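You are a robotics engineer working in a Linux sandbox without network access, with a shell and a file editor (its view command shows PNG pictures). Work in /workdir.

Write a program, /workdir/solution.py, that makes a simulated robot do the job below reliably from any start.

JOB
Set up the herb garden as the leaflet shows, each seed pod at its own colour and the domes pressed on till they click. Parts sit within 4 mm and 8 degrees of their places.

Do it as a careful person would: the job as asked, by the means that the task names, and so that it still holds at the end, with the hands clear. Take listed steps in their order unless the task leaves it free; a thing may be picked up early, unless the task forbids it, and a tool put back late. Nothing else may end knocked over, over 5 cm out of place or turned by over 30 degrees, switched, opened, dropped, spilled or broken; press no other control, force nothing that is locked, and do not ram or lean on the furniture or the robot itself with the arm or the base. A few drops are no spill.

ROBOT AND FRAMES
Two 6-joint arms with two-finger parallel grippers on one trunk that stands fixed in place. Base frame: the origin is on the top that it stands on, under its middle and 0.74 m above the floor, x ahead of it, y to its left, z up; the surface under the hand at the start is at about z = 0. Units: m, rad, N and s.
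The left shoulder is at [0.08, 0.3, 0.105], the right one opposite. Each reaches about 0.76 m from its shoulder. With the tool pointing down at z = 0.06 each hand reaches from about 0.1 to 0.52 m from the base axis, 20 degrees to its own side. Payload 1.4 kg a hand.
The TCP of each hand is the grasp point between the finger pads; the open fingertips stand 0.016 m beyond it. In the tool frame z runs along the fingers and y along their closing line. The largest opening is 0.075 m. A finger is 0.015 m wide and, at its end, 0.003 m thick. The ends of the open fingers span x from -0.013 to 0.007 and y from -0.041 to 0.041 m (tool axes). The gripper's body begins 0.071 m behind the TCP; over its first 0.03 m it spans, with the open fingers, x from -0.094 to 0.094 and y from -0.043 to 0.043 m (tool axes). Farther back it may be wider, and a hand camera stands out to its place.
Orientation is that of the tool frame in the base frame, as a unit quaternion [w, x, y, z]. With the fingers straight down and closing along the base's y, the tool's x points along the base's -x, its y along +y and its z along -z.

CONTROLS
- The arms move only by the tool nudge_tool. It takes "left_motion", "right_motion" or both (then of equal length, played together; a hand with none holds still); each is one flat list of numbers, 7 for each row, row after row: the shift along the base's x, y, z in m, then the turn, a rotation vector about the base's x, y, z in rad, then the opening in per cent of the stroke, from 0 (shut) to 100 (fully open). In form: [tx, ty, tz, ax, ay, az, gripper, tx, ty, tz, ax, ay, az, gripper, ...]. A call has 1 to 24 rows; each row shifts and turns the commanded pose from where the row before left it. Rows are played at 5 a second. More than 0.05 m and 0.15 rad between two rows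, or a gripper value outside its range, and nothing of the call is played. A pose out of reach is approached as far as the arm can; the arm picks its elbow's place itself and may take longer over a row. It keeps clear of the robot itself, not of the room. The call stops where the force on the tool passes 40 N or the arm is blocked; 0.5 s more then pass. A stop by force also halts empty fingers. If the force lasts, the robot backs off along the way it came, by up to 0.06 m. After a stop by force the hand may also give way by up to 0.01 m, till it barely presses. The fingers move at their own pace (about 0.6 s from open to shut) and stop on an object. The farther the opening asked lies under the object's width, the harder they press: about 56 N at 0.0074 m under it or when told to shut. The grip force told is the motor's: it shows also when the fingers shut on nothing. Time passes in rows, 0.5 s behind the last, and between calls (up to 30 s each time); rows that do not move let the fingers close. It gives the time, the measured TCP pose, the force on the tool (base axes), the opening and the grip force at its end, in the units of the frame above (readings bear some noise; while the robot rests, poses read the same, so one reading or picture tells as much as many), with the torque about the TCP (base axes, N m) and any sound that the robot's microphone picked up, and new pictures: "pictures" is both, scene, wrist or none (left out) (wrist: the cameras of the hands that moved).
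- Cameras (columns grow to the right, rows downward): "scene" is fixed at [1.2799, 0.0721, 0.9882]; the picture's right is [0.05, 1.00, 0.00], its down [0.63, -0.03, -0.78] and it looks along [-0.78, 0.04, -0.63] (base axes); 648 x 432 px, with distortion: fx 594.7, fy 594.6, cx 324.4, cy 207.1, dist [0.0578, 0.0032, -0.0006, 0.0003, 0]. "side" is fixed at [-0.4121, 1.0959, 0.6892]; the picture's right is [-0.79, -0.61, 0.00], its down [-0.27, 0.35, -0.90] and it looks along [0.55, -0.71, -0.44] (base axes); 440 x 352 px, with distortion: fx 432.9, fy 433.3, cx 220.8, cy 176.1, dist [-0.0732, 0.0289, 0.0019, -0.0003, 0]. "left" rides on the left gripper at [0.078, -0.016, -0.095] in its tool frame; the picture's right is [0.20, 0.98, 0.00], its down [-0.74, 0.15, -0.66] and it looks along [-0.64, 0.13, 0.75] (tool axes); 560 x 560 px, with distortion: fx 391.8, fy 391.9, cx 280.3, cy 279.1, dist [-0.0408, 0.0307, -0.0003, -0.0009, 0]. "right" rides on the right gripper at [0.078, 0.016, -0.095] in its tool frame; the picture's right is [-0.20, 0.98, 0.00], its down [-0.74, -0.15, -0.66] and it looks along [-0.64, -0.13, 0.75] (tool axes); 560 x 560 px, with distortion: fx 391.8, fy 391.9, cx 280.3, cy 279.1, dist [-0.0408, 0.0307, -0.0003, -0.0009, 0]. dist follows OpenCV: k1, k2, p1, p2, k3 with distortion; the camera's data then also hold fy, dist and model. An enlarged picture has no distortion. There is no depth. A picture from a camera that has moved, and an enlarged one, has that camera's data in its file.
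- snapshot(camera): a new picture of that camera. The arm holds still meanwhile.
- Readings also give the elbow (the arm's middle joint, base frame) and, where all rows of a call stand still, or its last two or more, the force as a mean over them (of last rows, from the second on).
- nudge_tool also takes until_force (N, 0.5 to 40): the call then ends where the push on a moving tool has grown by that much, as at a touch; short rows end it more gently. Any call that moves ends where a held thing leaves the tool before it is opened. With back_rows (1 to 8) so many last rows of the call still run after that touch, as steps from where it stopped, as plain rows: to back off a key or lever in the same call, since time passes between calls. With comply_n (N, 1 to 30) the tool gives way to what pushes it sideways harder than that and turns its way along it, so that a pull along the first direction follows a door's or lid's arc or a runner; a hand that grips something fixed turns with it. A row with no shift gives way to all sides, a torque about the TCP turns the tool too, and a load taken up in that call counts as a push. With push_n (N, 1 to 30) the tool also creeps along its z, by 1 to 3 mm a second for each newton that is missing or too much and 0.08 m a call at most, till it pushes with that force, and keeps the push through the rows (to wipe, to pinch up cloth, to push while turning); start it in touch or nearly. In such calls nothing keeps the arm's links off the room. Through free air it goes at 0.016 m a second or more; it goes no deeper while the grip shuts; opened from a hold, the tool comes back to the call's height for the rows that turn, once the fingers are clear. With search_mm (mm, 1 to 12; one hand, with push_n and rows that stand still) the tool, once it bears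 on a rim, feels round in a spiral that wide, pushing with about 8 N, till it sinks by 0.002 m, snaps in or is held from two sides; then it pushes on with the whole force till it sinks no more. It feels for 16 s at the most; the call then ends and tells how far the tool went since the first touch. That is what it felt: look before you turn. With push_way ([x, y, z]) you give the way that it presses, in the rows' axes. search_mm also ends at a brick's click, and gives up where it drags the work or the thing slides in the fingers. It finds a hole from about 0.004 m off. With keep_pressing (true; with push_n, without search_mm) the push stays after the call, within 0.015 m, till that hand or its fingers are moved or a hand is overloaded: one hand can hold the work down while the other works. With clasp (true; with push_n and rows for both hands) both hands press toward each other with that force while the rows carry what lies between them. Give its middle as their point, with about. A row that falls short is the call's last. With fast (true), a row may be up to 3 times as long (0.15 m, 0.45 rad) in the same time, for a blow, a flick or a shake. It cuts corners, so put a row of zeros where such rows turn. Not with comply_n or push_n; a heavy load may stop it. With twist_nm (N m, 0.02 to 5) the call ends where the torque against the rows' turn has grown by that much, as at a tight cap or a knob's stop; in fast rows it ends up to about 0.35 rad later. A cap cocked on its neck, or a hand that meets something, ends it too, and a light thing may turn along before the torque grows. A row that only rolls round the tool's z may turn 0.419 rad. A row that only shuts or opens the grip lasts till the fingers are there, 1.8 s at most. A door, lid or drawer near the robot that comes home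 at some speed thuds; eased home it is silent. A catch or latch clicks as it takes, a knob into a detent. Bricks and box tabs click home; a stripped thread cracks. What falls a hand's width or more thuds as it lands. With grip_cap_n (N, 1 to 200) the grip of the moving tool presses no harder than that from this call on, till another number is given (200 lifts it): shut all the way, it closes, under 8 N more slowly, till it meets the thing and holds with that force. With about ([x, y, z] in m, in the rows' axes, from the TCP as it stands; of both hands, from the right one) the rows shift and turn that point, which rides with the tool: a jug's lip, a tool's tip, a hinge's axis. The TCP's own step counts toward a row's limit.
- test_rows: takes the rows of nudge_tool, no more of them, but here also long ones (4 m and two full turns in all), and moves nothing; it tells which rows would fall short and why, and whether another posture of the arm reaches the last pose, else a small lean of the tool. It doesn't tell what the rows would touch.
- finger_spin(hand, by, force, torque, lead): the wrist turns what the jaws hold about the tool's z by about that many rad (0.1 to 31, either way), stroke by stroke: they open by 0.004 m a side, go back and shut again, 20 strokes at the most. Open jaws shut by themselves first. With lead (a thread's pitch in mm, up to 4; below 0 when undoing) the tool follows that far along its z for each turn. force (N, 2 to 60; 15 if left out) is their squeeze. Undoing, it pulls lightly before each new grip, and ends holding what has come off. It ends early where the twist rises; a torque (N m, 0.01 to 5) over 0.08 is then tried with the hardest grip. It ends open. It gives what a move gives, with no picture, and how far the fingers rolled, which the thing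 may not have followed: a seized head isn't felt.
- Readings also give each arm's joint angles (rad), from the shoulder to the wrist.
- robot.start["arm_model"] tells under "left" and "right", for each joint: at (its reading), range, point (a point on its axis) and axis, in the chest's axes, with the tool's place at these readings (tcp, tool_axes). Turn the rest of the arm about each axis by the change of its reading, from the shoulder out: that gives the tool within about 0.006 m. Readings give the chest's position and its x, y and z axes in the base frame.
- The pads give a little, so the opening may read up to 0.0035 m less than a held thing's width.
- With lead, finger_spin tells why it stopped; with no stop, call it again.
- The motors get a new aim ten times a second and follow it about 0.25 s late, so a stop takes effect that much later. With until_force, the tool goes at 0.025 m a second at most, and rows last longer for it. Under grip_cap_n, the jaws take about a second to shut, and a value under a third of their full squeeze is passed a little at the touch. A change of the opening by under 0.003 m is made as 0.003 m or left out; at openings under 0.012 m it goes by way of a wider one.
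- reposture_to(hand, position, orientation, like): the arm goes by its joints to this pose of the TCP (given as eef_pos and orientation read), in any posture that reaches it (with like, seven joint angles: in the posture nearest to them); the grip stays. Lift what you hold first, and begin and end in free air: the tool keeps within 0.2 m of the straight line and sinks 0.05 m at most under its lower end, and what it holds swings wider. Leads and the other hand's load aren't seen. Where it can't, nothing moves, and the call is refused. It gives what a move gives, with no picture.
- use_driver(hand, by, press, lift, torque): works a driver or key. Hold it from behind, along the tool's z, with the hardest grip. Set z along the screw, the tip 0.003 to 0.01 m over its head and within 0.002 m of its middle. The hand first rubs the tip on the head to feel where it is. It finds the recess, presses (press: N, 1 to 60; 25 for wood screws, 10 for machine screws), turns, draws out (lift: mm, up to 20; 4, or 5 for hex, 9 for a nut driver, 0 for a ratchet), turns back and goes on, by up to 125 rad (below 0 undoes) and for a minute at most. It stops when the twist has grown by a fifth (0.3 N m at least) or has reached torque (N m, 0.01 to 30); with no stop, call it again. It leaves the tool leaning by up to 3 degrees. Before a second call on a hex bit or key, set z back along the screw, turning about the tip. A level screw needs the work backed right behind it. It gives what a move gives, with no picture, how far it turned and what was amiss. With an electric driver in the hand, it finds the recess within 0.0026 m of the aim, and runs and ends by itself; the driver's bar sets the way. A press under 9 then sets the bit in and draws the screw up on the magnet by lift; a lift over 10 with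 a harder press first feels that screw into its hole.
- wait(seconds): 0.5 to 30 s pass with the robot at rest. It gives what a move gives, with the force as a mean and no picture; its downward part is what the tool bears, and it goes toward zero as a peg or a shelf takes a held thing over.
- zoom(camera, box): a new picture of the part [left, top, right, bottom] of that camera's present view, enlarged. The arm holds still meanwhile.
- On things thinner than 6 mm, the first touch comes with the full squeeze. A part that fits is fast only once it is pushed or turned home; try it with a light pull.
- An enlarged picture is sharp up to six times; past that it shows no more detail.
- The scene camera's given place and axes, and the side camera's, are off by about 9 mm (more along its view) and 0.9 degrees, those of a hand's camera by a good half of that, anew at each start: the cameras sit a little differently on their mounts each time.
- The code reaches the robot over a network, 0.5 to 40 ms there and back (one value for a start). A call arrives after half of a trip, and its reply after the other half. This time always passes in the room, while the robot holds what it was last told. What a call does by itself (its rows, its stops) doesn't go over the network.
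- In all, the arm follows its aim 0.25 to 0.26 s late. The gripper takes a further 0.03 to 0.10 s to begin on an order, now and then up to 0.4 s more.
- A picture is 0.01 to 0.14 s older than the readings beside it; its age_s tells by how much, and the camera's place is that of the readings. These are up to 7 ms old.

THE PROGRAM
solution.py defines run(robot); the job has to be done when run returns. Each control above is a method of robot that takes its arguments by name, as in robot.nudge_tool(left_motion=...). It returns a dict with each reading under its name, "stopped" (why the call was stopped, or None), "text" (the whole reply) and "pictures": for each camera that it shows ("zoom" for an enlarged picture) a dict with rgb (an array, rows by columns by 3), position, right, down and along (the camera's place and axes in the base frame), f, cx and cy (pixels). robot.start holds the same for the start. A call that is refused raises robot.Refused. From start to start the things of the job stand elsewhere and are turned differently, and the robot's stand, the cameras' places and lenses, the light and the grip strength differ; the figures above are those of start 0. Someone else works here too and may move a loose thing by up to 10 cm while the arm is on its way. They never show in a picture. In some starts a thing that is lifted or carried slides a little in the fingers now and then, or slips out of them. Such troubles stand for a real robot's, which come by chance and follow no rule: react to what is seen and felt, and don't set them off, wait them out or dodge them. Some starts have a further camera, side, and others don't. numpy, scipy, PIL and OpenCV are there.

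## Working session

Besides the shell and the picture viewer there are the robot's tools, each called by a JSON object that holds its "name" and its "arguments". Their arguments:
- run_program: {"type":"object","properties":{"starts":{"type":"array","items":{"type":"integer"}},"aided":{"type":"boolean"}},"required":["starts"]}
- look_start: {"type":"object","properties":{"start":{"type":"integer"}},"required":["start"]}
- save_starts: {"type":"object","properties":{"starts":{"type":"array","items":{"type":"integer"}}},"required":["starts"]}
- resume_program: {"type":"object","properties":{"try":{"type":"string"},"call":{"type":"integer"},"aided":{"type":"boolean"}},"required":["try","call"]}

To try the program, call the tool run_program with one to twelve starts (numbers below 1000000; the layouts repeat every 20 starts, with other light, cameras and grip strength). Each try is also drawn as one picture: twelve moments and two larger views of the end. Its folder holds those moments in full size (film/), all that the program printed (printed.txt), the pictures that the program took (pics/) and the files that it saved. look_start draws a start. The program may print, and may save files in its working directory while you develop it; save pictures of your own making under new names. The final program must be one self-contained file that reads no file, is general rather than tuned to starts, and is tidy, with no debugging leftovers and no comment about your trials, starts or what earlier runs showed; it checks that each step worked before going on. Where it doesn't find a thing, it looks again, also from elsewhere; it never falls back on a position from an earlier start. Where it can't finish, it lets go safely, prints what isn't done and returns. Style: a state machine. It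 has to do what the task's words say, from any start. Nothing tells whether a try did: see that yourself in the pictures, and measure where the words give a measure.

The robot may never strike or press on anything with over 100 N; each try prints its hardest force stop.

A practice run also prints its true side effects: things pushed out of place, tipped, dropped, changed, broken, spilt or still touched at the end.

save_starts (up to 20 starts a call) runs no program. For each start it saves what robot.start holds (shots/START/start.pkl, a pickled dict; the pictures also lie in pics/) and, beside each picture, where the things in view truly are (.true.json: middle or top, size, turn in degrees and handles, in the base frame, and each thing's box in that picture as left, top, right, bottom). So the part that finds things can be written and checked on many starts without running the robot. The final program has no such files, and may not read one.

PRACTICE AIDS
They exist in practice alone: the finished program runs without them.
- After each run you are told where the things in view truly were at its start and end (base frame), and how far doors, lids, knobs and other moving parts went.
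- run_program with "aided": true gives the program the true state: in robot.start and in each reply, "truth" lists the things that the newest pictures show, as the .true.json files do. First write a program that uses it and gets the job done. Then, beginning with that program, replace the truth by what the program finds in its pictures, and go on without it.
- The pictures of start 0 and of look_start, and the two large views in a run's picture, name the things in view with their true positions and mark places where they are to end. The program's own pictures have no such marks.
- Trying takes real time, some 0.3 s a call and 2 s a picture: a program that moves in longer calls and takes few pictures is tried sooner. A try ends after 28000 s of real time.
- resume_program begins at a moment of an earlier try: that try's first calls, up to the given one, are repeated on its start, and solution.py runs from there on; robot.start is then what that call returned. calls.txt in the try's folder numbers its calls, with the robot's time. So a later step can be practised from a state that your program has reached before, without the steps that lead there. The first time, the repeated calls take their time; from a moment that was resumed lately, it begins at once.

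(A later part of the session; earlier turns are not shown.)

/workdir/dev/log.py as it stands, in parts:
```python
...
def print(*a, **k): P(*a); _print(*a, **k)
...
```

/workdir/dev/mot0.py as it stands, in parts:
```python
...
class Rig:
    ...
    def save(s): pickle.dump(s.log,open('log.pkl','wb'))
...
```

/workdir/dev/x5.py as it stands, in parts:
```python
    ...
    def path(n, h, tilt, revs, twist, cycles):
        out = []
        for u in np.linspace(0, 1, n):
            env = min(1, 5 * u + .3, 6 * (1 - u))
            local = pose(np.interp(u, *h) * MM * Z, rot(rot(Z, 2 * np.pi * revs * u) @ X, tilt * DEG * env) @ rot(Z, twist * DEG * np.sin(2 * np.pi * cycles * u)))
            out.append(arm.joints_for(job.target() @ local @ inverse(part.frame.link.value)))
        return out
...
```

View /workdir/last_303.png

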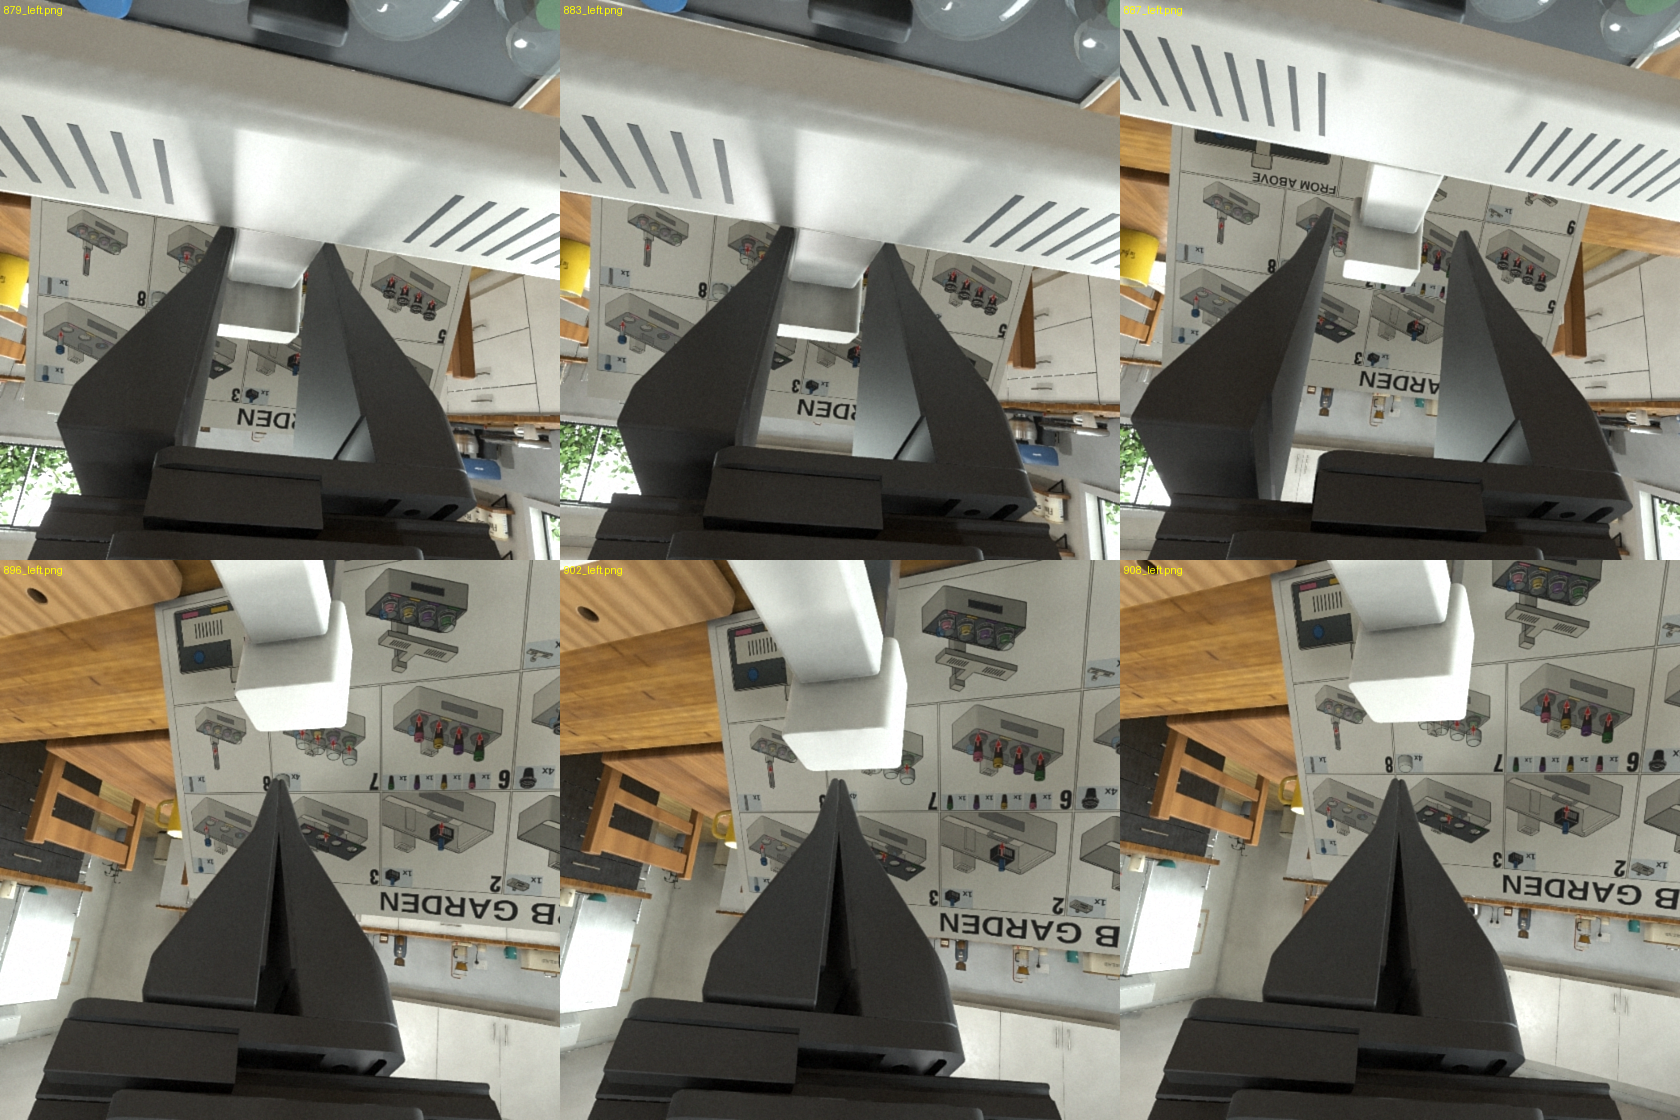

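{"name": "run_program", "arguments": {"starts": [320,326,330,332]}}

```text
start 320: the program ran to its end; ended at 1263 s after 765 calls; force stops 0; side effects: none; picture: runs/048_start320/film.png
truly, at the start (base frame, m): herb garden tank middle [0.32, 0.151, 0.053], turned -92.0 degrees; water pump middle [0.463, -0.06, 0.043], turned -90.0 degrees; growing deck middle [0.314, 0.4, 0.03], turned -1.0 degrees; water gauge middle [0.463, -0.15, 0.039], turned -90.0 degrees; net pot middle [0.385, -0.042, 0.033], turned -90.0 degrees; basil seed pod middle [0.309, -0.166, 0.036], turned -90.0 degrees; net pot middle [0.385, -0.104, 0.033], turned -90.0 degrees; thyme seed pod middle [0.309, -0.042, 0.036], turned -90.0 degrees; net pot middle [0.385, -0.166, 0.033], turned -90.0 degrees; dill seed pod middle [0.309, -0.228, 0.036], turned -90.0 degrees; net pot middle [0.385, -0.228, 0.033], turned -90.0 degrees; chive seed pod middle [0.309, -0.104, 0.036], turned -90.0 degrees; lamp post middle [0.463, -0.228, 0.077], turned -90.0 degrees; grow lamp middle [0.316, 0.534, 0.033], turned 179.0 degrees; pod dome middle [0.235, -0.042, 0.037], turned -90.0 degrees; pod dome middle [0.235, -0.104, 0.037], turned -90.0 degrees
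truly, at the end (base frame, m): herb garden tank middle [0.32, 0.151, 0.053], turned -92.0 degrees; water pump middle [0.336, 0.214, 0.036], turned -92.0 degrees; growing deck middle [0.307, 0.151, 0.08], turned -92.0 degrees; water gauge middle [0.335, 0.066, 0.057], turned -121.0 degrees; net pot middle [0.294, 0.246, 0.059], turned -19.0 degrees; basil seed pod middle [0.294, 0.248, 0.066], turned -55.0 degrees; net pot middle [0.292, 0.183, 0.059], turned -74.0 degrees; thyme seed pod middle [0.291, 0.182, 0.066], turned -61.0 degrees; net pot middle [0.288, 0.119, 0.059], turned -71.0 degrees; dill seed pod middle [0.288, 0.12, 0.066], turned -40.0 degrees; net pot middle [0.288, 0.055, 0.059], turned -30.0 degrees; chive seed pod middle [0.289, 0.055, 0.066], turned -74.0 degrees; lamp post middle [0.377, 0.15, 0.138], turned -92.0 degrees; grow lamp middle [0.326, 0.151, 0.197], turned -92.0 degrees; pod dome middle [0.294, 0.246, 0.097], turned -30.0 degrees; pod dome middle [0.292, 0.183, 0.097], turned -76.0 degrees
The herb garden is set up.

start 326: the program ran to its end; ended at 1375 s after 789 calls; force stops 0; side effects: none; picture: runs/048_start326/film.png
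truly, at the start (base frame, m): herb garden tank middle [0.335, 0.153, 0.053], turned -83.0 degrees; water pump middle [0.463, -0.06, 0.043], turned -90.0 degrees; growing deck middle [0.335, 0.379, 0.03], turned 1.0 degrees; water gauge middle [0.463, -0.15, 0.039], turned -90.0 degrees; net pot middle [0.385, -0.042, 0.033], turned -90.0 degrees; basil seed pod middle [0.309, -0.166, 0.036], turned -90.0 degrees; net pot middle [0.385, -0.104, 0.033], turned -90.0 degrees; thyme seed pod middle [0.309, -0.042, 0.036], turned -90.0 degrees; net pot middle [0.385, -0.166, 0.033], turned -90.0 degrees; dill seed pod middle [0.309, -0.228, 0.036], turned -90.0 degrees; net pot middle [0.385, -0.228, 0.033], turned -90.0 degrees; chive seed pod middle [0.309, -0.104, 0.036], turned -90.0 degrees; lamp post middle [0.463, -0.228, 0.077], turned -90.0 degrees; grow lamp middle [0.332, 0.513, 0.033], turned -179.0 degrees; pod dome middle [0.235, -0.042, 0.037], turned -90.0 degrees; pod dome middle [0.235, -0.104, 0.037], turned -90.0 degrees
truly, at the end (base frame, m): herb garden tank middle [0.335, 0.153, 0.053], turned -83.0 degrees; water pump middle [0.341, 0.218, 0.036], turned -83.0 degrees; growing deck middle [0.322, 0.152, 0.08], turned -83.0 degrees; water gauge middle [0.363, 0.072, 0.057], turned -37.0 degrees; net pot middle [0.295, 0.245, 0.059], turned -85.0 degrees; basil seed pod middle [0.295, 0.247, 0.066], turned -45.0 degrees; net pot middle [0.304, 0.182, 0.059], turned -62.0 degrees; thyme seed pod middle [0.303, 0.183, 0.066], turned -65.0 degrees; net pot middle [0.311, 0.117, 0.059], turned -83.0 degrees; dill seed pod middle [0.311, 0.118, 0.066], turned -52.0 degrees; net pot middle [0.319, 0.055, 0.059], turned -54.0 degrees; chive seed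 pod middle [0.318, 0.056, 0.066], turned -62.0 degrees; lamp post middle [0.308, -0.047, 0.023], turned -94.0 degrees; grow lamp middle [0.332, 0.513, 0.033], turned -179.0 degrees; pod dome middle [0.295, 0.245, 0.097], turned -37.0 degrees; pod dome middle [0.304, 0.182, 0.097], turned -67.0 degrees
Not done: post, lamp

start 330: the program ran to its end; ended at 1364 s after 849 calls; force stops 0; side effects: none; picture: runs/048_start330/film.png
truly, at the start (base frame, m): herb garden tank middle [0.353, 0.152, 0.053], turned -87.0 degrees; water pump middle [0.463, -0.06, 0.043], turned -90.0 degrees; growing deck middle [0.321, 0.406, 0.03], turned -4.0 degrees; water gauge middle [0.463, -0.15, 0.039], turned -90.0 degrees; net pot middle [0.385, -0.042, 0.033], turned -90.0 degrees; basil seed pod middle [0.309, -0.166, 0.036], turned -90.0 degrees; net pot middle [0.385, -0.104, 0.033], turned -90.0 degrees; thyme seed pod middle [0.309, -0.042, 0.036], turned -90.0 degrees; net pot middle [0.385, -0.166, 0.033], turned -90.0 degrees; dill seed pod middle [0.309, -0.228, 0.036], turned -90.0 degrees; net pot middle [0.385, -0.228, 0.033], turned -90.0 degrees; chive seed pod middle [0.309, -0.104, 0.036], turned -90.0 degrees; lamp post middle [0.463, -0.228, 0.077], turned -90.0 degrees; grow lamp middle [0.329, 0.54, 0.033], turned 176.0 degrees; pod dome middle [0.235, -0.042, 0.037], turned -90.0 degrees; pod dome middle [0.235, -0.104, 0.037], turned -90.0 degrees
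truly, at the end (base frame, m): herb garden tank middle [0.353, 0.152, 0.053], turned -87.0 degrees; water pump middle [0.364, 0.217, 0.036], turned -87.0 degrees; growing deck middle [0.34, 0.151, 0.08], turned -87.0 degrees; water gauge middle [0.375, 0.068, 0.057], turned -86.0 degrees; net pot middle [0.32, 0.246, 0.059], turned -86.0 degrees; basil seed pod middle [0.32, 0.245, 0.066], turned -42.0 degrees; net pot middle [0.321, 0.183, 0.059], turned -72.0 degrees; thyme seed pod middle [0.32, 0.182, 0.066], turned -60.0 degrees; net pot middle [0.326, 0.117, 0.059], turned -74.0 degrees; net pot middle [0.329, 0.054, 0.059], turned -26.0 degrees; chive seed pod middle [0.329, 0.053, 0.066], turned -62.0 degrees; lamp post middle [0.41, 0.155, 0.138], turned -87.0 degrees; grow lamp middle [0.359, 0.153, 0.197], turned -87.0 degrees; pod dome middle [0.32, 0.246, 0.097], turned -27.0 degrees; pod dome middle [0.321, 0.183, 0.097], turned -75.0 degrees; pod dome middle [0.326, 0.117, 0.097], turned -60.0 degrees
The herb garden is set up.

start 332: the program ran to its end; ended at 1249 s after 779 calls; force stops 0; side effects: none; picture: runs/048_start332/film.png
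truly, at the start (base frame, m): herb garden tank middle [0.325, 0.159, 0.053], turned -95.0 degrees; water pump middle [0.463, -0.06, 0.043], turned -90.0 degrees; growing deck middle [0.337, 0.376, 0.03], turned 1.0 degrees; water gauge middle [0.463, -0.15, 0.039], turned -90.0 degrees; net pot middle [0.385, -0.042, 0.033], turned -90.0 degrees; basil seed pod middle [0.309, -0.166, 0.036], turned -90.0 degrees; net pot middle [0.385, -0.104, 0.033], turned -90.0 degrees; thyme seed pod middle [0.309, -0.042, 0.036], turned -90.0 degrees; net pot middle [0.385, -0.166, 0.033], turned -90.0 degrees; dill seed pod middle [0.309, -0.228, 0.036], turned -90.0 degrees; net pot middle [0.385, -0.228, 0.033], turned -90.0 degrees; chive seed pod middle [0.309, -0.104, 0.036], turned -90.0 degrees; lamp post middle [0.463, -0.228, 0.077], turned -90.0 degrees; grow lamp middle [0.334, 0.511, 0.033], turned -179.0 degrees; pod dome middle [0.235, -0.042, 0.037], turned -90.0 degrees; pod dome middle [0.235, -0.104, 0.037], turned -90.0 degrees
truly, at the end (base frame, m): herb garden tank middle [0.325, 0.159, 0.053], turned -95.0 degrees; water pump middle [0.344, 0.221, 0.036], turned -95.0 degrees; growing deck middle [0.31, 0.161, 0.08], turned -95.0 degrees; water gauge middle [0.333, 0.074, 0.057], turned -51.0 degrees; net pot middle [0.304, 0.258, 0.059], turned -22.0 degrees; basil seed pod middle [0.304, 0.258, 0.066], turned -36.0 degrees; net pot middle [0.298, 0.195, 0.059], turned -64.0 degrees; thyme seed pod middle [0.297, 0.196, 0.066], turned -64.0 degrees; net pot middle [0.293, 0.13, 0.059], turned -84.0 degrees; dill seed pod middle [0.291, 0.129, 0.066], turned -40.0 degrees; net pot middle [0.286, 0.068, 0.059], turned -35.0 degrees; chive seed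 pod middle [0.286, 0.067, 0.066], turned -83.0 degrees; lamp post middle [0.381, 0.153, 0.138], turned -95.0 degrees; grow lamp middle [0.331, 0.158, 0.197], turned -95.0 degrees; pod dome middle [0.304, 0.258, 0.097], turned -35.0 degrees; pod dome middle [0.298, 0.195, 0.097], turned -81.0 degrees
The herb garden is set up.
```

```bash
cd /workdir && tail -90 runs/048_start326/calls.txt | awk '{printf "%s:%s:%s  ", $1,$2,substr($4,1,5)} END{print ""}'; ls runs/048_start326/pics/*.png | xargs -n1 basename | sort -n | tail -60 | tr '\n' ' '
```

```text
700:1154.8:nudge  701:1159.2:nudge  702:1160.7:nudge  703:1165.7:nudge  704:1165.8:snaps  705:1170.9:nudge  706:1172.4:nudge  707:1176.9:nudge  708:1178.5:nudge  709:1179.6:nudge  710:1181.2:nudge  711:1183.2:nudge  712:1187.5:nudge  713:1189.0:nudge  714:1194.7:nudge  715:1195.4:nudge  716:1195.4:snaps  717:1201.0:nudge  718:1202.5:nudge  719:1207.1:nudge  720:1208.6:nudge  721:1209.7:nudge  722:1211.3:nudge  723:1213.3:nudge  724:1217.7:nudge  725:1219.2:nudge  726:1224.8:nudge  727:1226.9:nudge  728:1226.9:snaps  729:1232.8:nudge  730:1234.9:nudge  731:1236.4:nudge  732:1240.9:nudge  733:1242.5:nudge  734:1243.6:nudge  735:1245.1:nudge  736:1247.1:nudge  737:1251.4:nudge  738:1253.0:nudge  739:1258.0:nudge  740:1258.0:snaps  741:1263.1:nudge  742:1264.5:nudge  743:1269.1:nudge  744:1270.6:nudge  745:1270.7:snaps  746:1273.1:nudge  747:1275.0:nudge  748:1277.0:nudge  749:1277.0:snaps  750:1278.5:nudge  751:1280.0:nudge  752:1283.9:nudge  753:1285.6:nudge  754:1285.6:snaps  755:1288.1:nudge  756:1288.1:snaps  757:1290.5:nudge  758:1290.6:snaps  759:1293.4:nudge  760:1294.8:nudge  761:1297.7:nudge  762:1298.8:nudge  763:1300.0:nudge  764:1301.7:nudge  765:1301.7:snaps  766:1303.9:nudge  767:1305.4:nudge  768:1311.3:nudge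  769:1313.5:nudge  770:1318.7:nudge  771:1318.7:snaps  772:1324.4:nudge  773:1330.1:nudge  774:1332.0:nudge  775:1333.8:nudge  776:1333.8:snaps  777:1335.8:nudge  778:1337.4:nudge  779:1343.2:nudge  780:1345.2:nudge  781:1350.8:nudge  782:1353.9:nudge  783:1354.0:snaps  784:1360.6:nudge  785:1366.0:nudge  786:1368.3:nudge  787:1369.6:nudge  788:1369.6:snaps  789:1375.1:nudge  
583_right.png 586_right.png 589_right.png 594_right.png 596_right.png 599_right.png 602_right.png 604_right.png 607_right.png 610_right.png 612_right.png 614_right.png 619_right.png 621_right.png 624_right.png 630_right.png 633_right.png 638_left.png 641_left.png 643_left.png 646_left.png 647_left.png 649_left.png 653_left.png 655_left.png 657_left.png 659_left.png 662_left.png 664_left.png 666_left.png 671_left.png 677_left.png 679_left.png 692_right.png 694_right.png 697_right.png 699_right.png 703_right.png 705_right.png 711_right.png 717_left.png 719_left.png 723_left.png 725_left.png 735_right.png 746_right.png 758_right.png 770_right.png 783_right.png 795_right.png 801_left.png 805_left.png 810_left.png 812_left.png 814_left.png 821_left.png 827_right.png 832_left.png 840_right.png 845_right.png 
```

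View /workdir/runs/048_start326/film.png

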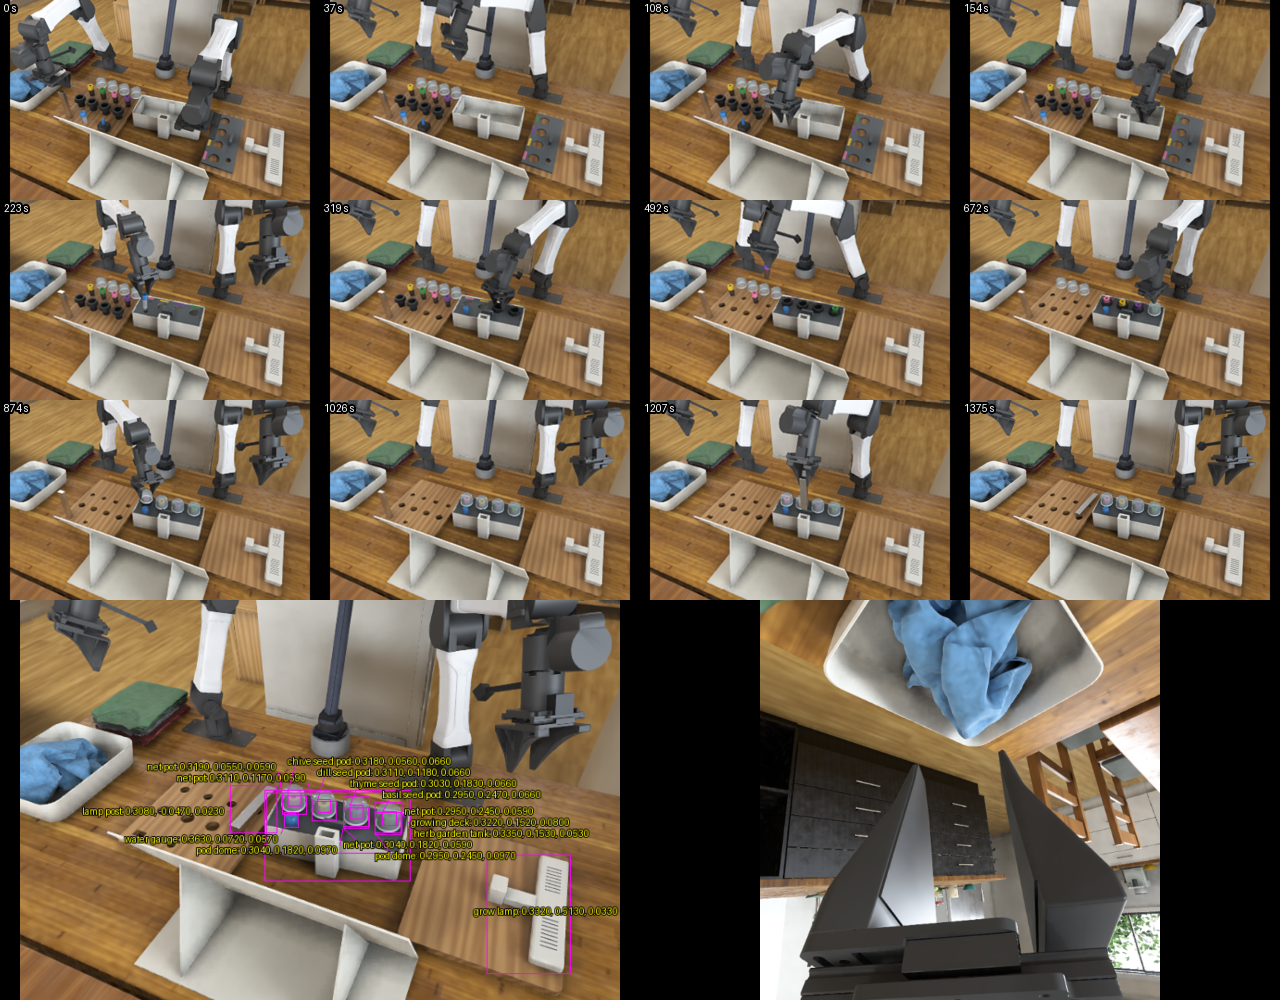

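```bash
cd /workdir && cat src/h_job.py
```

```text
# ----------------------------------------------------------------------------------------------
# The job.

MOST_SETBACKS = 10
MOST_PUSHES = 3
SEATED = 3 * MM            # the height over its seat up to which a part needs no push
NEARLY_SEATED = 4.5 * MM
ARM_GIVE = 3 * MM          # by which the readings overstate how deep a fingertip has pushed
TILTS = (45 * DEG, 75 * DEG)    # of the fingers against a part's axis: the most that is good, and that will do
SET_DOWN_FORCE = 5         # with the fingers pointing down; a level wrist yields sooner and gets less
CLICK_FORCES = (10, 16, 21, 26)
DOME_AIMS = [rot(Z, k * 138 * DEG) @ X * (0.8 * MM if k > 1 else 0) for k in range(9)]
BETWEEN_RIDGES = 46.2 * MM    # a narrower grip on a dome has missed its ridges
WIGGLES = (0, 1.4 * MM, 2 * MM)


class State(Enum):
    SURVEY = auto()     # find the things
    CHOOSE = auto()     # take the leaflet's next step and plan it
    FIND = auto()       # look for what is missing
    REACH = auto()      # bring the fingers round the part
    GRASP = auto()      # shut them and lift
    CARRY = auto()      # take the part over its seat
    ALIGN = auto()      # line it up
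    INSERT = auto()     # lower it home
    SLIP_ON = auto()    # work a dome over its collar
    RELEASE = auto()    # let go and back off
    CHECK = auto()      # see whether it sits
    PRESS = auto()      # push it home from above
    RECOVER = auto()    # get clear after a trouble
    FINISH = auto()     # clear the hands and tell what is not done
    DONE = auto()


@dataclass(eq=False)
class Step:
    """One part of the leaflet: it goes to a seat on the part of an earlier step."""
    kind: str
    base: "Step" = None
    seat: tuple = (0, 0, 0)
    label: int = None         # a pod goes by the colour of this label
    part: Thing = None        # once it sits
    clicked: bool = False
    staged: bool = False      # whether it has been set down on the way
    pushes: int = 0           # with a fingertip, since the part was put in
    setbacks: int = 0

    def local(self, turn=0.0):
        return pose(np.array(self.seat) * MM, rot(Z, turn))

    def place(self):
        return self.base.part.frame.pose() @ self.local()

    def misfit(self, part):
        """How far a part lies to the side of the seat, how far above it, and how far it is turned."""
        spec, offset = KINDS[self.kind], inverse(self.place()) @ part.frame.pose()
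        turn = abs(heading(offset)) if spec.headings else 0.0
        return np.linalg.norm(apply(offset, spec.depth * MM * Z)[:2]), offset[2, 3], max(lean(offset), turn)

    def entered_by(self, part):
        """Whether a part is so placed that a push from above may take it home."""
        spec, (aside, height, turn) = KINDS[self.kind], self.misfit(part)
        return aside < 5 * MM and turn < 7 * DEG and -5 * MM < height < (spec.snug if spec.clicks else spec.depth + 2) * MM


def leaflet():
    tank = Step("tank")
    deck = Step("deck", tank, (0, 0, 66))
    pots = [Step("pot", deck, (*hole, -36.3)) for hole in POT_HOLES]
    post = Step("post", tank, (*SOCKET, 65.5))
    return [tank, Step("pump", tank, (*CRADLE, 7)), deck, Step("gauge", deck, (*GAUGE_HOLE, -44.2)), *pots,
            *(Step("pod", pot, (0, 0, 4), label) for label, pot in enumerate(pots)),
            *(Step("dome", pot, (0, 0, 46.3)) for pot in pots), post, Step("lamp", post, (0, 0, 116))]


def shows_grille(sight, side):
    """Whether a long face of the pump shows the bars of its grille."""
    across = np.linspace(-13, 13, 53)
    points = np.array([[(15 * side, y, z) for y in across] for z in (10, 14, 18)]) * MM
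    light = cv2.remap(sight.view.tones[..., 0], sight.pixels_of(points).astype(np.float32), None, cv2.INTER_LINEAR).mean(0)
    return abs((light - light.mean()) @ np.exp(2j * np.pi * across / 4.1)) / len(across) > 0.015


class Job:
    def __init__(self, robot):
        self.world = World(robot)
        self.rig, self.belief = self.world.rig, self.world.belief
        self.steps = leaflet()
        self.step, self.arm = self.steps[0], self.rig.arms[0]
        self.part = self.plan = self.trouble = None
        self.origin = None              # where the part last rested on the table
        self.base = self.goal = None    # it is on its way to this pose on this thing, or on the table
        self.spots = []                 # flat places where a part may be set down

    def run(self):
        state = State.SURVEY
        while state is not State.DONE:
            state = self.advance(state)

    def advance(self, state):
        clicks = self.rig.clicks
        try:
            following = getattr(self, state.name.lower())()
        except Trouble as trouble:
            self.trouble = trouble
            self.step.setbacks += 1
            following = State.RECOVER if self.step.setbacks < MOST_SETBACKS + 4 else State.FINISH
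        if self.rig.clicks > clicks and self.spec.clicks and state in (State.SLIP_ON, State.PRESS):
            self.step.clicked = True
        return following

    # What the states share.

    @property
    def spec(self):
        return KINDS[self.step.kind]

    def loose_parts(self):
        used = [step.part for step in self.steps]
        return [thing for thing in self.world.things if thing.kind == self.step.kind and thing not in used]

    def all_at_hand(self):
        return self.world.tank.found and bool(self.loose_parts())

    def target(self):
        return self.base.frame.pose() @ self.goal if self.base else self.goal

    def grasping(self, distance):
        """The tool's pose at a distance behind its grip on the part."""
        return backed(self.part.frame.pose() @ self.plan.tool, distance)

    def seating(self, height):
        """The tool's pose with the held part at a height over its goal."""
        return raised(self.target(), height) @ inverse(self.part.frame.link.value)

    def height(self):
        return self.step.misfit(self.part)[1]

    def pads(self):
        return apply(self.arm.hand.pose(), PAD)

    def slide(self):
        """How far the pads are from where they were meant to hold the part."""
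        return np.linalg.norm(self.pads() - apply(self.grasping(0), PAD))

    def unsettle(self, thing, shift_mm, turn_deg):
        """Allows for a thing having been pushed a little."""
        spin = turn_deg if KINDS[thing.kind].headings else 0
        self.world.loosen(thing, spread(shift_mm, (turn_deg, turn_deg, spin)))

    def look(self, may_be_hidden=False):
        """Takes pictures with the arms that are at work. They have to show the part and, near its seat, the garden."""
        world, part, other = self.world, self.part, self.rig.other(self.arm)
        near = self.base and np.linalg.norm((self.target() - part.frame.pose())[:2, 3]) < 40 * MM
        fits = [world.observe(self.rig.view(arm), part, *([world.tank] if near else []))
                for arm in ([self.arm] if parked(other) else [self.arm, other])]
        seen = {thing for fit in fits for thing in fit.seen}
        if near and any(fit.share(world.tank) > 0.15 for fit in fits) and not any(map(world.on_tank, seen - {part})):
            raise Unseen(world.tank)
        if part not in seen and (not may_be_hidden or any(fit.lacks(part) for fit in fits)):
            raise Unseen(part)
        return next((fit for fit in fits[::-1] if part in fit.seen), fits[-1])

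    def servo(self, goal, onward, point, tolerance):
        """Corrects and looks until a point of the tool is in line with its goal. Returns by how much it is still off."""
        for count in itertools.count():
            tool, hand = goal(), self.arm.hand.pose()
            miss = apply(hand, point) - apply(tool, point)
            aside, askew = np.linalg.norm(np.cross(miss, onward)), np.linalg.norm(rotvec((inverse(tool) @ hand)[:3, :3]))
            if count == 3 or (aside < tolerance * (1 + count / 4) and abs(miss @ onward) < 3 * MM and askew < 1.2 * DEG):
                return aside
            self.rig.settle(self.arm, tool, onward, point, 0.7 * tolerance)
            self.look(may_be_hidden=True)

    def put_back(self):
        self.base, self.goal = None, self.origin
        return State.CARRY

    def let_go(self):
        arm, part, level = self.arm, self.part, self.part.frame.pose()[2, 3]
        self.rig.ease(arm)
        arm.held, part.shape = None, self.spec.shape
        part.frame.hang_on(self.base and self.base.frame)
        part.frame.link.value = raised(part.frame.link.value, min(level - part.frame.pose()[2, 3], 0))
        self.unsettle(part, (1, 1, 1.5), 1.5)
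        self.rig.open_to(arm, self.plan.grip.width * MM + PLAY)
        self.rig.withdraw(arm, backed(arm.hand.pose(), STANDOFF))

    # The states.

    def survey(self):
        world = self.world
        world.survey()
        if not world.complete():
            small = [thing.middle() for thing in world.things if not KINDS[thing.kind].large]
            world.search(world.complete, np.mean(small or WORK_AREA, axis=0))
        self.spots = [thing.frame.pose()[:3, 3] for thing in world.things if thing.kind in ("dome", "pump", "deck")]
        return State.CHOOSE

    def choose(self):
        self.world.note_bounds()
        for step in self.steps:
            if step.part and not step.part.found:
                step.part = None
        step = next((step for step in self.steps if step.part is None), None)
        if step is None or step.setbacks >= MOST_SETBACKS:
            return State.FINISH
        if step is not self.step:
            self.step, self.part, self.origin, self.trouble = step, None, None, None
        if step.label is not None:
            step.kind = self.world.label_colours()[step.label] + " pod"
        if not self.all_at_hand():
            return State.FIND
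        if step.base is None:
            step.part = self.world.tank
            return State.CHOOSE
        parts = sorted(self.loose_parts(), key=lambda thing: np.linalg.norm((thing.frame.pose() - step.place())[:3, 3]))
        if step.entered_by(parts[0]) and (step.pushes < MOST_PUSHES or step.clicked):
            self.part, self.base, self.goal = parts[0], step.base.part, step.local()
            self.part.frame.hang_on(self.base.frame)
            return State.CHECK
        for steepest, self.base, self.part in itertools.product(TILTS, (step.base.part, None), parts):
            self.plan = self.plan_move(steepest)
            if not self.plan and self.spec.rod and lying(self.part.frame.pose()):
                self.part.frame.turn(Y, np.pi, self.spec.shape.extent()[0])
                self.plan = self.plan_move(steepest)
            if self.plan:
                self.arm = self.plan.arm
                self.goal = inverse(self.base.frame.pose()) @ self.plan.goal if self.base else self.plan.goal
                return State.REACH
        step.setbacks += 3
        self.world.dismiss(parts[0], parts[0].middle())
        return State.FIND

    def plan_move(self, steepest):
        """Plans the part's way to its seat or, with no base, to where it can be taken anew."""
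        spec, start, place = self.spec, self.part.frame.pose(), self.step.place()
        rooms = [self.world.room(arm, self.part, self.part.points()[:, 2].min()) for arm in self.rig.arms]
        if self.base:
            return plan_transfer(rooms, spec, start, place, spec.hover * MM, steepest, whim=float(self.step.setbacks > 1))
        here = np.r_[apply(start, np.array(spec.grips[0].point) * MM)[:2], rooms[0].floor]
        plan = plan_staging(rooms, spec, start, place, [here] if spec.flat or lying(start) else self.spots, steepest)
        if not plan and lying(start) and steepest == TILTS[0 if spec.rod else 1]:
            return plan_standing(rooms, spec, start, self.spots)
        return plan

    def find(self):
        lost = [thing.middle() for thing in (self.world.tank, self.part, *self.world.everything)
                if thing and not thing.found and thing.kind in ("tank", self.step.kind)]
        near = next(place for place in (*lost, *self.spots, np.mean(WORK_AREA, 0)) if place[0] > WORK_AREA[0][0])
        hints = [(thing, None, thing.frame.pose()) for thing in self.world.everything]
        if self.step.base and self.world.tank.found:
            hints += [(thing, self.step.base.part.frame, raised(self.step.local(), height * MM))
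                      for thing in self.world.everything if thing.kind == self.step.kind
                      for height in sorted({0, self.spec.snug, self.spec.depth})]
        may_lie = isinstance(self.trouble, Slipped) or self.step.staged or self.step.setbacks >= 3
        self.world.search(self.all_at_hand, near * [1, 1, 0.5], hints, [self.step.kind] if may_lie else [])
        if not self.all_at_hand():
            self.step.setbacks += 3
        if self.arm.held:
            return State.CARRY if self.world.tank.found else self.put_back()
        return State.CHOOSE

    def reach(self):
        arm, part, planned = self.arm, self.part, self.part.frame.pose()
        arm.opening = self.plan.grip.width * MM + PLAY
        self.world.approach(arm, self.grasping(STANDOFF))
        sight = self.look().seen[part]
        facing = unit(inverse(sight.relative())[:3, 3])[0]
        if part.kind == "pump" and abs(facing) > 0.3 and shows_grille(sight, np.sign(facing)) != (facing < 0):
            part.frame.turn(Z, np.pi)
        moved = log(inverse(planned) @ part.frame.pose())
        if np.linalg.norm(moved[:3]) > 20 * MM or np.linalg.norm(moved[3:]) > 12 * DEG:
            self.step.setbacks += 1
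            return State.CHOOSE
        onward = self.grasping(0)[:3, 2]
        self.servo(lambda: self.grasping(STANDOFF), onward, PAD, 3 * MM)
        self.rig.glide(arm, self.grasping(0))
        self.look()
        if self.servo(lambda: self.grasping(0), onward, PAD, 2 * MM) > 4.5 * MM:
            raise Blocked
        return State.GRASP

    def grasp(self):
        arm, part, step, width = self.arm, self.part, self.step, self.plan.grip.width * MM
        if self.origin is None or not self.world.on_tank(part):
            self.origin = part.frame.pose()
        part.frame.hang_on(arm.hand)
        self.rig.open_to(arm, 0, self.spec.squeeze)
        self.unsettle(part, 1.5, 1.5)
        if self.spec.gives:
            self.world.measure_squash(arm, part, width)
        self.look(may_be_hidden=True)
        if not width - 4.5 * MM < arm.width < width + 1.5 * MM or self.slide() > 6.5 * MM:
            raise Blocked
        arm.held, arm.least_width = part, min(0.6 * arm.width, arm.width - 3 * MM)
        step.clicked, step.pushes = False, 0
        if self.base and self.spec.clicks and step.misfit(part)[0] < 8 * MM:
            self.goal = step.local(heading(inverse(step.place()) @ part.frame.pose()))
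            return State.SLIP_ON
        self.rig.withdraw(arm, raised(arm.hand.pose(), LIFT))
        self.unsettle(part, 0.7, 1.5)
        self.look(may_be_hidden=True)
        return State.CARRY

    def carry(self):
        arm, goal = self.arm, self.goal
        for turn in filter(self.spec.turnable, np.array([0, 15, -15, 30, -30, 60, -60, 180, 0]) * DEG):
            self.goal = goal @ pose(rotation=rot(Z, turn))
            reachable = min(margin(arm.joints_for(self.seating(height))) for height in (0, self.plan.hover)) > 0.02
            if reachable:
                break
        if self.base and (not reachable or self.step.setbacks >= MOST_SETBACKS):
            return self.put_back()
        self.world.approach(arm, self.seating(self.plan.hover))
        self.unsettle(self.part, 0.5, 1)
        if self.base and self.spec.hides_seat:
            self.world.watch(self.rig.other(arm), self.target()[:3, 3])
        return State.ALIGN

    def align(self):
        """Lines the part up over its seat or hole. A flat top needs no such care and is met by touch."""
        in_hole = self.base or (not self.spec.flat and self.goal[2, 3] < 10 * MM)
        entry = (self.spec.depth + 5) * MM if in_hole else 0.0
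        if self.look().lacks(self.base) and not self.spec.clicks:
            if self.world.observe(self.rig.view(self.arm), self.base).lacks(self.base):
                raise Unseen(self.base)
        self.servo(lambda: self.seating(max(self.plan.hover, entry)), -Z, self.part.frame.link.value[:3, 3],
                   2.5 * MM if in_hole else 5 * MM)
        if self.base and self.spec.clicks:
            return State.SLIP_ON
        if in_hole:
            self.poise(entry, 0.9 * MM)
        return State.INSERT

    def poise(self, height, tolerance):
        self.rig.glide(self.arm, self.seating(height))
        self.unsettle(self.part, 0.3, 0.3)
        self.look(may_be_hidden=True)
        self.servo(lambda: self.seating(height), -Z, self.part.frame.link.value[:3, 3], tolerance)

    def slip_on(self):
        """Lowers a dome over its collar, and aims a little to the side where it keeps catching on the rim.

        Once it has touched, it is levelled as it rises and is not lifted by much, since it might take its pot along."""
        arm, spec, goal = self.arm, self.spec, self.goal
        for aim in DOME_AIMS:
            self.goal = goal @ pose(aim)
            self.poise((spec.depth + 5) * MM, 0.9 * MM)
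            self.rig.lower(arm, self.seating(1 * MM))
            if self.sunk() < (spec.snug - 1) * MM and self.step.entered_by(self.part):
                self.push(spec.push)
                return State.RELEASE
            self.rig.ease(arm)
        self.poise((spec.depth + 5) * MM, 2 * MM)
        self.step.setbacks += 2
        if arm.width < BETWEEN_RIDGES:
            self.part.frame.turn(Z, spec.ridges / 2 * DEG)
            self.origin = self.origin @ pose(rotation=rot(Z, spec.ridges / 2 * DEG))
        return self.put_back()

    def insert(self):
        arm, spec, step = self.arm, self.spec, self.step
        if not self.base:
            self.rig.lower(arm, self.seating(2 * MM))
            self.rig.press(arm, SET_DOWN_FORCE * max(-arm.hand.pose()[2, 2], 0.3))
            step.setbacks += step.staged
            step.staged = True
            return State.RELEASE
        for radius in WIGGLES:
            if radius:
                self.wiggle(radius)
            self.rig.lower(arm, self.seating(2 * MM))
            if self.sunk() < (spec.depth - 5) * MM:
                if self.push_home():
                    return State.RELEASE
                break
        step.setbacks += 1
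        self.rig.ease(arm)
        self.rig.withdraw(arm, raised(arm.hand.pose(), (spec.depth + 10) * MM - self.height()))
        self.unsettle(self.part, 1, 1.5)
        return State.CARRY

    def push_home(self):
        """Pushes a held part that has entered its seat. Returns whether it may then be let go."""
        spec, step = self.spec, self.step
        for force in (spec.push,) if spec.snug else (spec.push, min(spec.push + 10, spec.squeeze)):
            self.push(force)
            if self.sunk() < NEARLY_SEATED:
                break
        aside, height, _ = step.misfit(self.part)
        if spec.snug:
            return height < spec.snug * MM and aside < max(1.5 * MM, (spec.depth * MM - height) / 2)
        return (aside < 12 * MM and abs(height) < NEARLY_SEATED) or (step.setbacks and step.entered_by(self.part))

    def push(self, force):
        """Presses the held part down and eases off. Its seat guides it while the soft arm gives way to the side."""
        arm, frame, level = self.arm, self.part.frame, self.pads()[2]
        frame.hang_on(self.base.frame)
        try:
            self.rig.press(arm, force)
            frame.link.value = raised(frame.link.value, -np.clip(level - self.pads()[2], 0, max(self.height(), 0)))
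            self.rig.ease(arm)
        finally:
            frame.hang_on(arm.hand)

    def wiggle(self, radius):
        """Leads the part round in small circles while it sinks past the rim of its seat."""
        shares = np.linspace(0, 1, 22)
        heights = (self.spec.depth + 1 - 5 * shares) * MM
        offsets = [rot(Z, 7 * np.pi * share) @ X * radius * min(1.3 - 0.6 * share, 8 - 8 * share) for share in shares]
        path = [self.arm.joints_for(pose(offset) @ self.seating(height)) for offset, height in zip(offsets, heights)]
        if min(map(margin, path)) > 0:
            self.rig.follow(self.arm, path)

    def sunk(self):
        """How high the held part still is after a push, which may have slid the fingers along it."""
        part = self.part
        self.unsettle(part, (0.7, 0.7, 2), 1)
        if 0 < -self.height() < self.spec.slide * MM:
            part.frame.link.value = part.frame.link.value @ pose(-self.height() * Z)
        if not KINDS[self.base.kind].large:
            self.unsettle(self.base, (1, 1, 0), 0.5)
        self.look(may_be_hidden=True)
        return self.height()

    def release(self):
        self.let_go()
        if not self.base:
            self.unsettle(self.part, 1 + abs(self.part.frame.pose() - self.goal)[2, 3] / MM, 3)
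            self.part.frame.pin(None, self.goal, spread((99, 99, 3), (1, 1, 99)), pose(rotation=self.goal[:3, :3]))
        elif self.spec.clicks:
            self.part.frame.put(self.base.frame, raised(self.goal, 3 * MM), spread((1.2, 1.2, 4), (5, 5, 0)))
        return State.CHECK

    def check(self):
        step, part = self.step, self.part
        if step.clicked:
            step.part = part
            part.frame.put(self.base.frame, step.local(), spread(0.7, (1, 1, 0)))
            return State.CHOOSE
        support = self.look(may_be_hidden=True).support(part)
        if not self.base:
            if support < 0.8 * self.spec.convincing:
                raise Unseen(part)
            return State.CHOOSE
        doubtful = support < 0.8 * self.spec.convincing or not step.entered_by(part)
        if doubtful or (self.height() > SEATED and not self.spec.clicks):
            self.unsettle(part, 1.5, 2)
            support = self.world.inspect(part, (self.arm, self.rig.other(self.arm))) or support
        if support < 0.7 * self.spec.convincing:
            raise Unseen(part)
        low = self.height() < (NEARLY_SEATED if step.pushes == MOST_PUSHES else SEATED)
        if self.spec.clicks:
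            pushed_enough = step.pushes == MOST_PUSHES and step.setbacks > 2
        else:
            pushed_enough = step.pushes or not self.spec.snug
        if step.entered_by(part) and low and pushed_enough:
            step.part = part
            part.frame.pin(self.base.frame, step.local(heading(part.frame.link.value)), spread((2, 2, 0.5), (1, 1, 99)))
            return State.CHOOSE
        if step.entered_by(part) and step.pushes < MOST_PUSHES:
            return State.PRESS
        step.setbacks += 1
        return State.CHOOSE

    def press(self):
        part, clicks = self.part, self.rig.clicks
        top = np.array(self.spec.top) * MM
        self.step.pushes += 1
        arm, rotation = plan_press([self.world.room(arm) for arm in self.rig.arms], apply(part.frame.pose(), top))
        self.arm = arm

        def over(height):
            return pose(apply(part.frame.pose(), top) + height * Z, rotation) @ pose(-FINGERTIP)

        self.world.approach(arm, over(25 * MM))
        self.rig.open_to(arm, 0, 10)
        self.look()
        self.servo(lambda: over(10 * MM), -Z, FINGERTIP, 1.5 * MM)
        self.rig.lower(arm, over(2 * MM))
        for force in CLICK_FORCES if self.spec.clicks else (self.spec.push + 4 * self.step.pushes,):
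            self.rig.press(arm, force)
            if self.rig.clicks > clicks or np.linalg.norm((over(0) - arm.hand.pose())[:2, 3]) > 6 * MM:
                break
        sunk = np.clip((over(0) - arm.hand.pose())[2, 3] - ARM_GIVE, 0, max(self.height(), 0))
        part.frame.link.value = raised(part.frame.link.value, -sunk)
        self.rig.ease(arm)
        self.rig.withdraw(arm, raised(arm.hand.pose(), 25 * MM))
        self.unsettle(part, (1, 1, 3), 3)
        return State.CHECK

    def recover(self):
        arm, part, trouble = self.arm, self.part, self.trouble
        unseen = trouble.args[0] if isinstance(trouble, Unseen) else None
        if isinstance(trouble, Slipped):
            arm.held = None
            self.world.lose(part)
        self.rig.ease(arm)
        if arm.held and unseen is part and not self.base:
            self.rig.lower(arm, self.seating(0))
            return State.RELEASE
        if part and part.frame.parent is arm.hand and not arm.held:
            self.base = None
            self.let_go()
        elif arm.opening and not arm.held:
            self.rig.withdraw(arm, backed(arm.hand.pose(), STANDOFF / 2))
        self.world.rise(arm, max(arm.hand.pose()[2, 3] + 40 * MM, 0.2))
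        if unseen and unseen is not arm.held:
            self.world.lose(unseen)
        if arm.held and unseen and unseen is not self.world.tank:
            return self.put_back()
        return State.FIND

    def finish(self):
        with contextlib.suppress(Trouble):
            if self.arm.held:
                self.base = None
                self.rig.lower(self.arm, raised(self.arm.hand.pose(), -self.part.points()[:, 2].min()))
                self.rig.press(self.arm, 4)
                self.let_go()
        for arm in self.rig.arms:
            with contextlib.suppress(Trouble):
                self.world.park(arm)
        left = [step.kind for step in self.steps if step.part is None or (KINDS[step.kind].clicks and not step.clicked)]
        print("Not done: " + ", ".join(left) if left else "The herb garden is set up.")
        return State.DONE


def run(robot):
    Job(robot).run()
```

```bash
cd /workdir && python - <<'E'
from PIL import Image, ImageDraw
import glob,os,json
fs=sorted(glob.glob('/workdir/runs/048_start326/pics/*.png'),key=lambda f:int(os.path.basename(f).split('_')[0]))
fs=[f for f in fs if int(os.path.basename(f).split('_')[0])>=692]
print(len(fs))
o=Image.new('RGB',(6*330,5*330))
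for i,f in enumerate(fs):
    im=Image.open(f).convert('RGB').resize((330,330),Image.LANCZOS); ImageDraw.Draw(im).text((4,4),os.path.basename(f),fill=(255,255,0))
    o.paste(im,((i%6)*330,(i//6)*330))
o.save('/workdir/seq_326.png')
E
sed -n '630,700p' runs/048_start326/calls.txt | awk '{printf "%s:%s:%s  ", $1,$2,substr($4,1,5)} END{print ""}'
```

```text
27
630:1007.4:nudge  631:1010.3:nudge  632:1011.4:nudge  633:1012.6:nudge  634:1014.1:nudge  635:1015.2:nudge  636:1025.8:nudge  637:1026.5:nudge  638:1030.9:nudge  639:1032.5:nudge  640:1032.5:snaps  641:1034.5:nudge  642:1034.5:snaps  643:1035.4:nudge  644:1038.0:nudge  645:1038.0:snaps  646:1039.4:nudge  647:1039.4:snaps  648:1041.9:nudge  649:1046.1:nudge  650:1047.6:nudge  651:1047.6:snaps  652:1049.8:nudge  653:1049.8:snaps  654:1052.0:nudge  655:1054.9:nudge  656:1056.0:nudge  657:1057.2:nudge  658:1058.9:nudge  659:1058.9:snaps  660:1061.3:nudge  661:1066.2:nudge  662:1072.0:nudge  663:1074.1:nudge  664:1075.6:nudge  665:1075.7:snaps  666:1077.9:nudge  667:1077.9:snaps  668:1078.9:nudge  669:1081.2:nudge  670:1081.2:snaps  671:1082.8:nudge  672:1082.8:snaps  673:1086.4:nudge  674:1089.8:nudge  675:1091.3:nudge  676:1092.4:nudge  677:1094.0:nudge  678:1096.0:nudge  679:1100.3:nudge  680:1101.8:nudge  681:1107.5:nudge  682:1107.5:snaps  683:1113.2:nudge  684:1114.6:nudge  685:1119.2:nudge  686:1120.7:nudge  687:1121.8:nudge  688:1123.4:nudge  689:1125.4:nudge  690:1129.7:nudge  691:1131.3:nudge  692:1136.9:nudge  693:1137.0:snaps  694:1142.6:nudge  695:1144.1:nudge  696:1148.7:nudge  697:1150.2:nudge  698:1151.3:nudge  699:1152.9:nudge  700:1154.8:nudge  
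```

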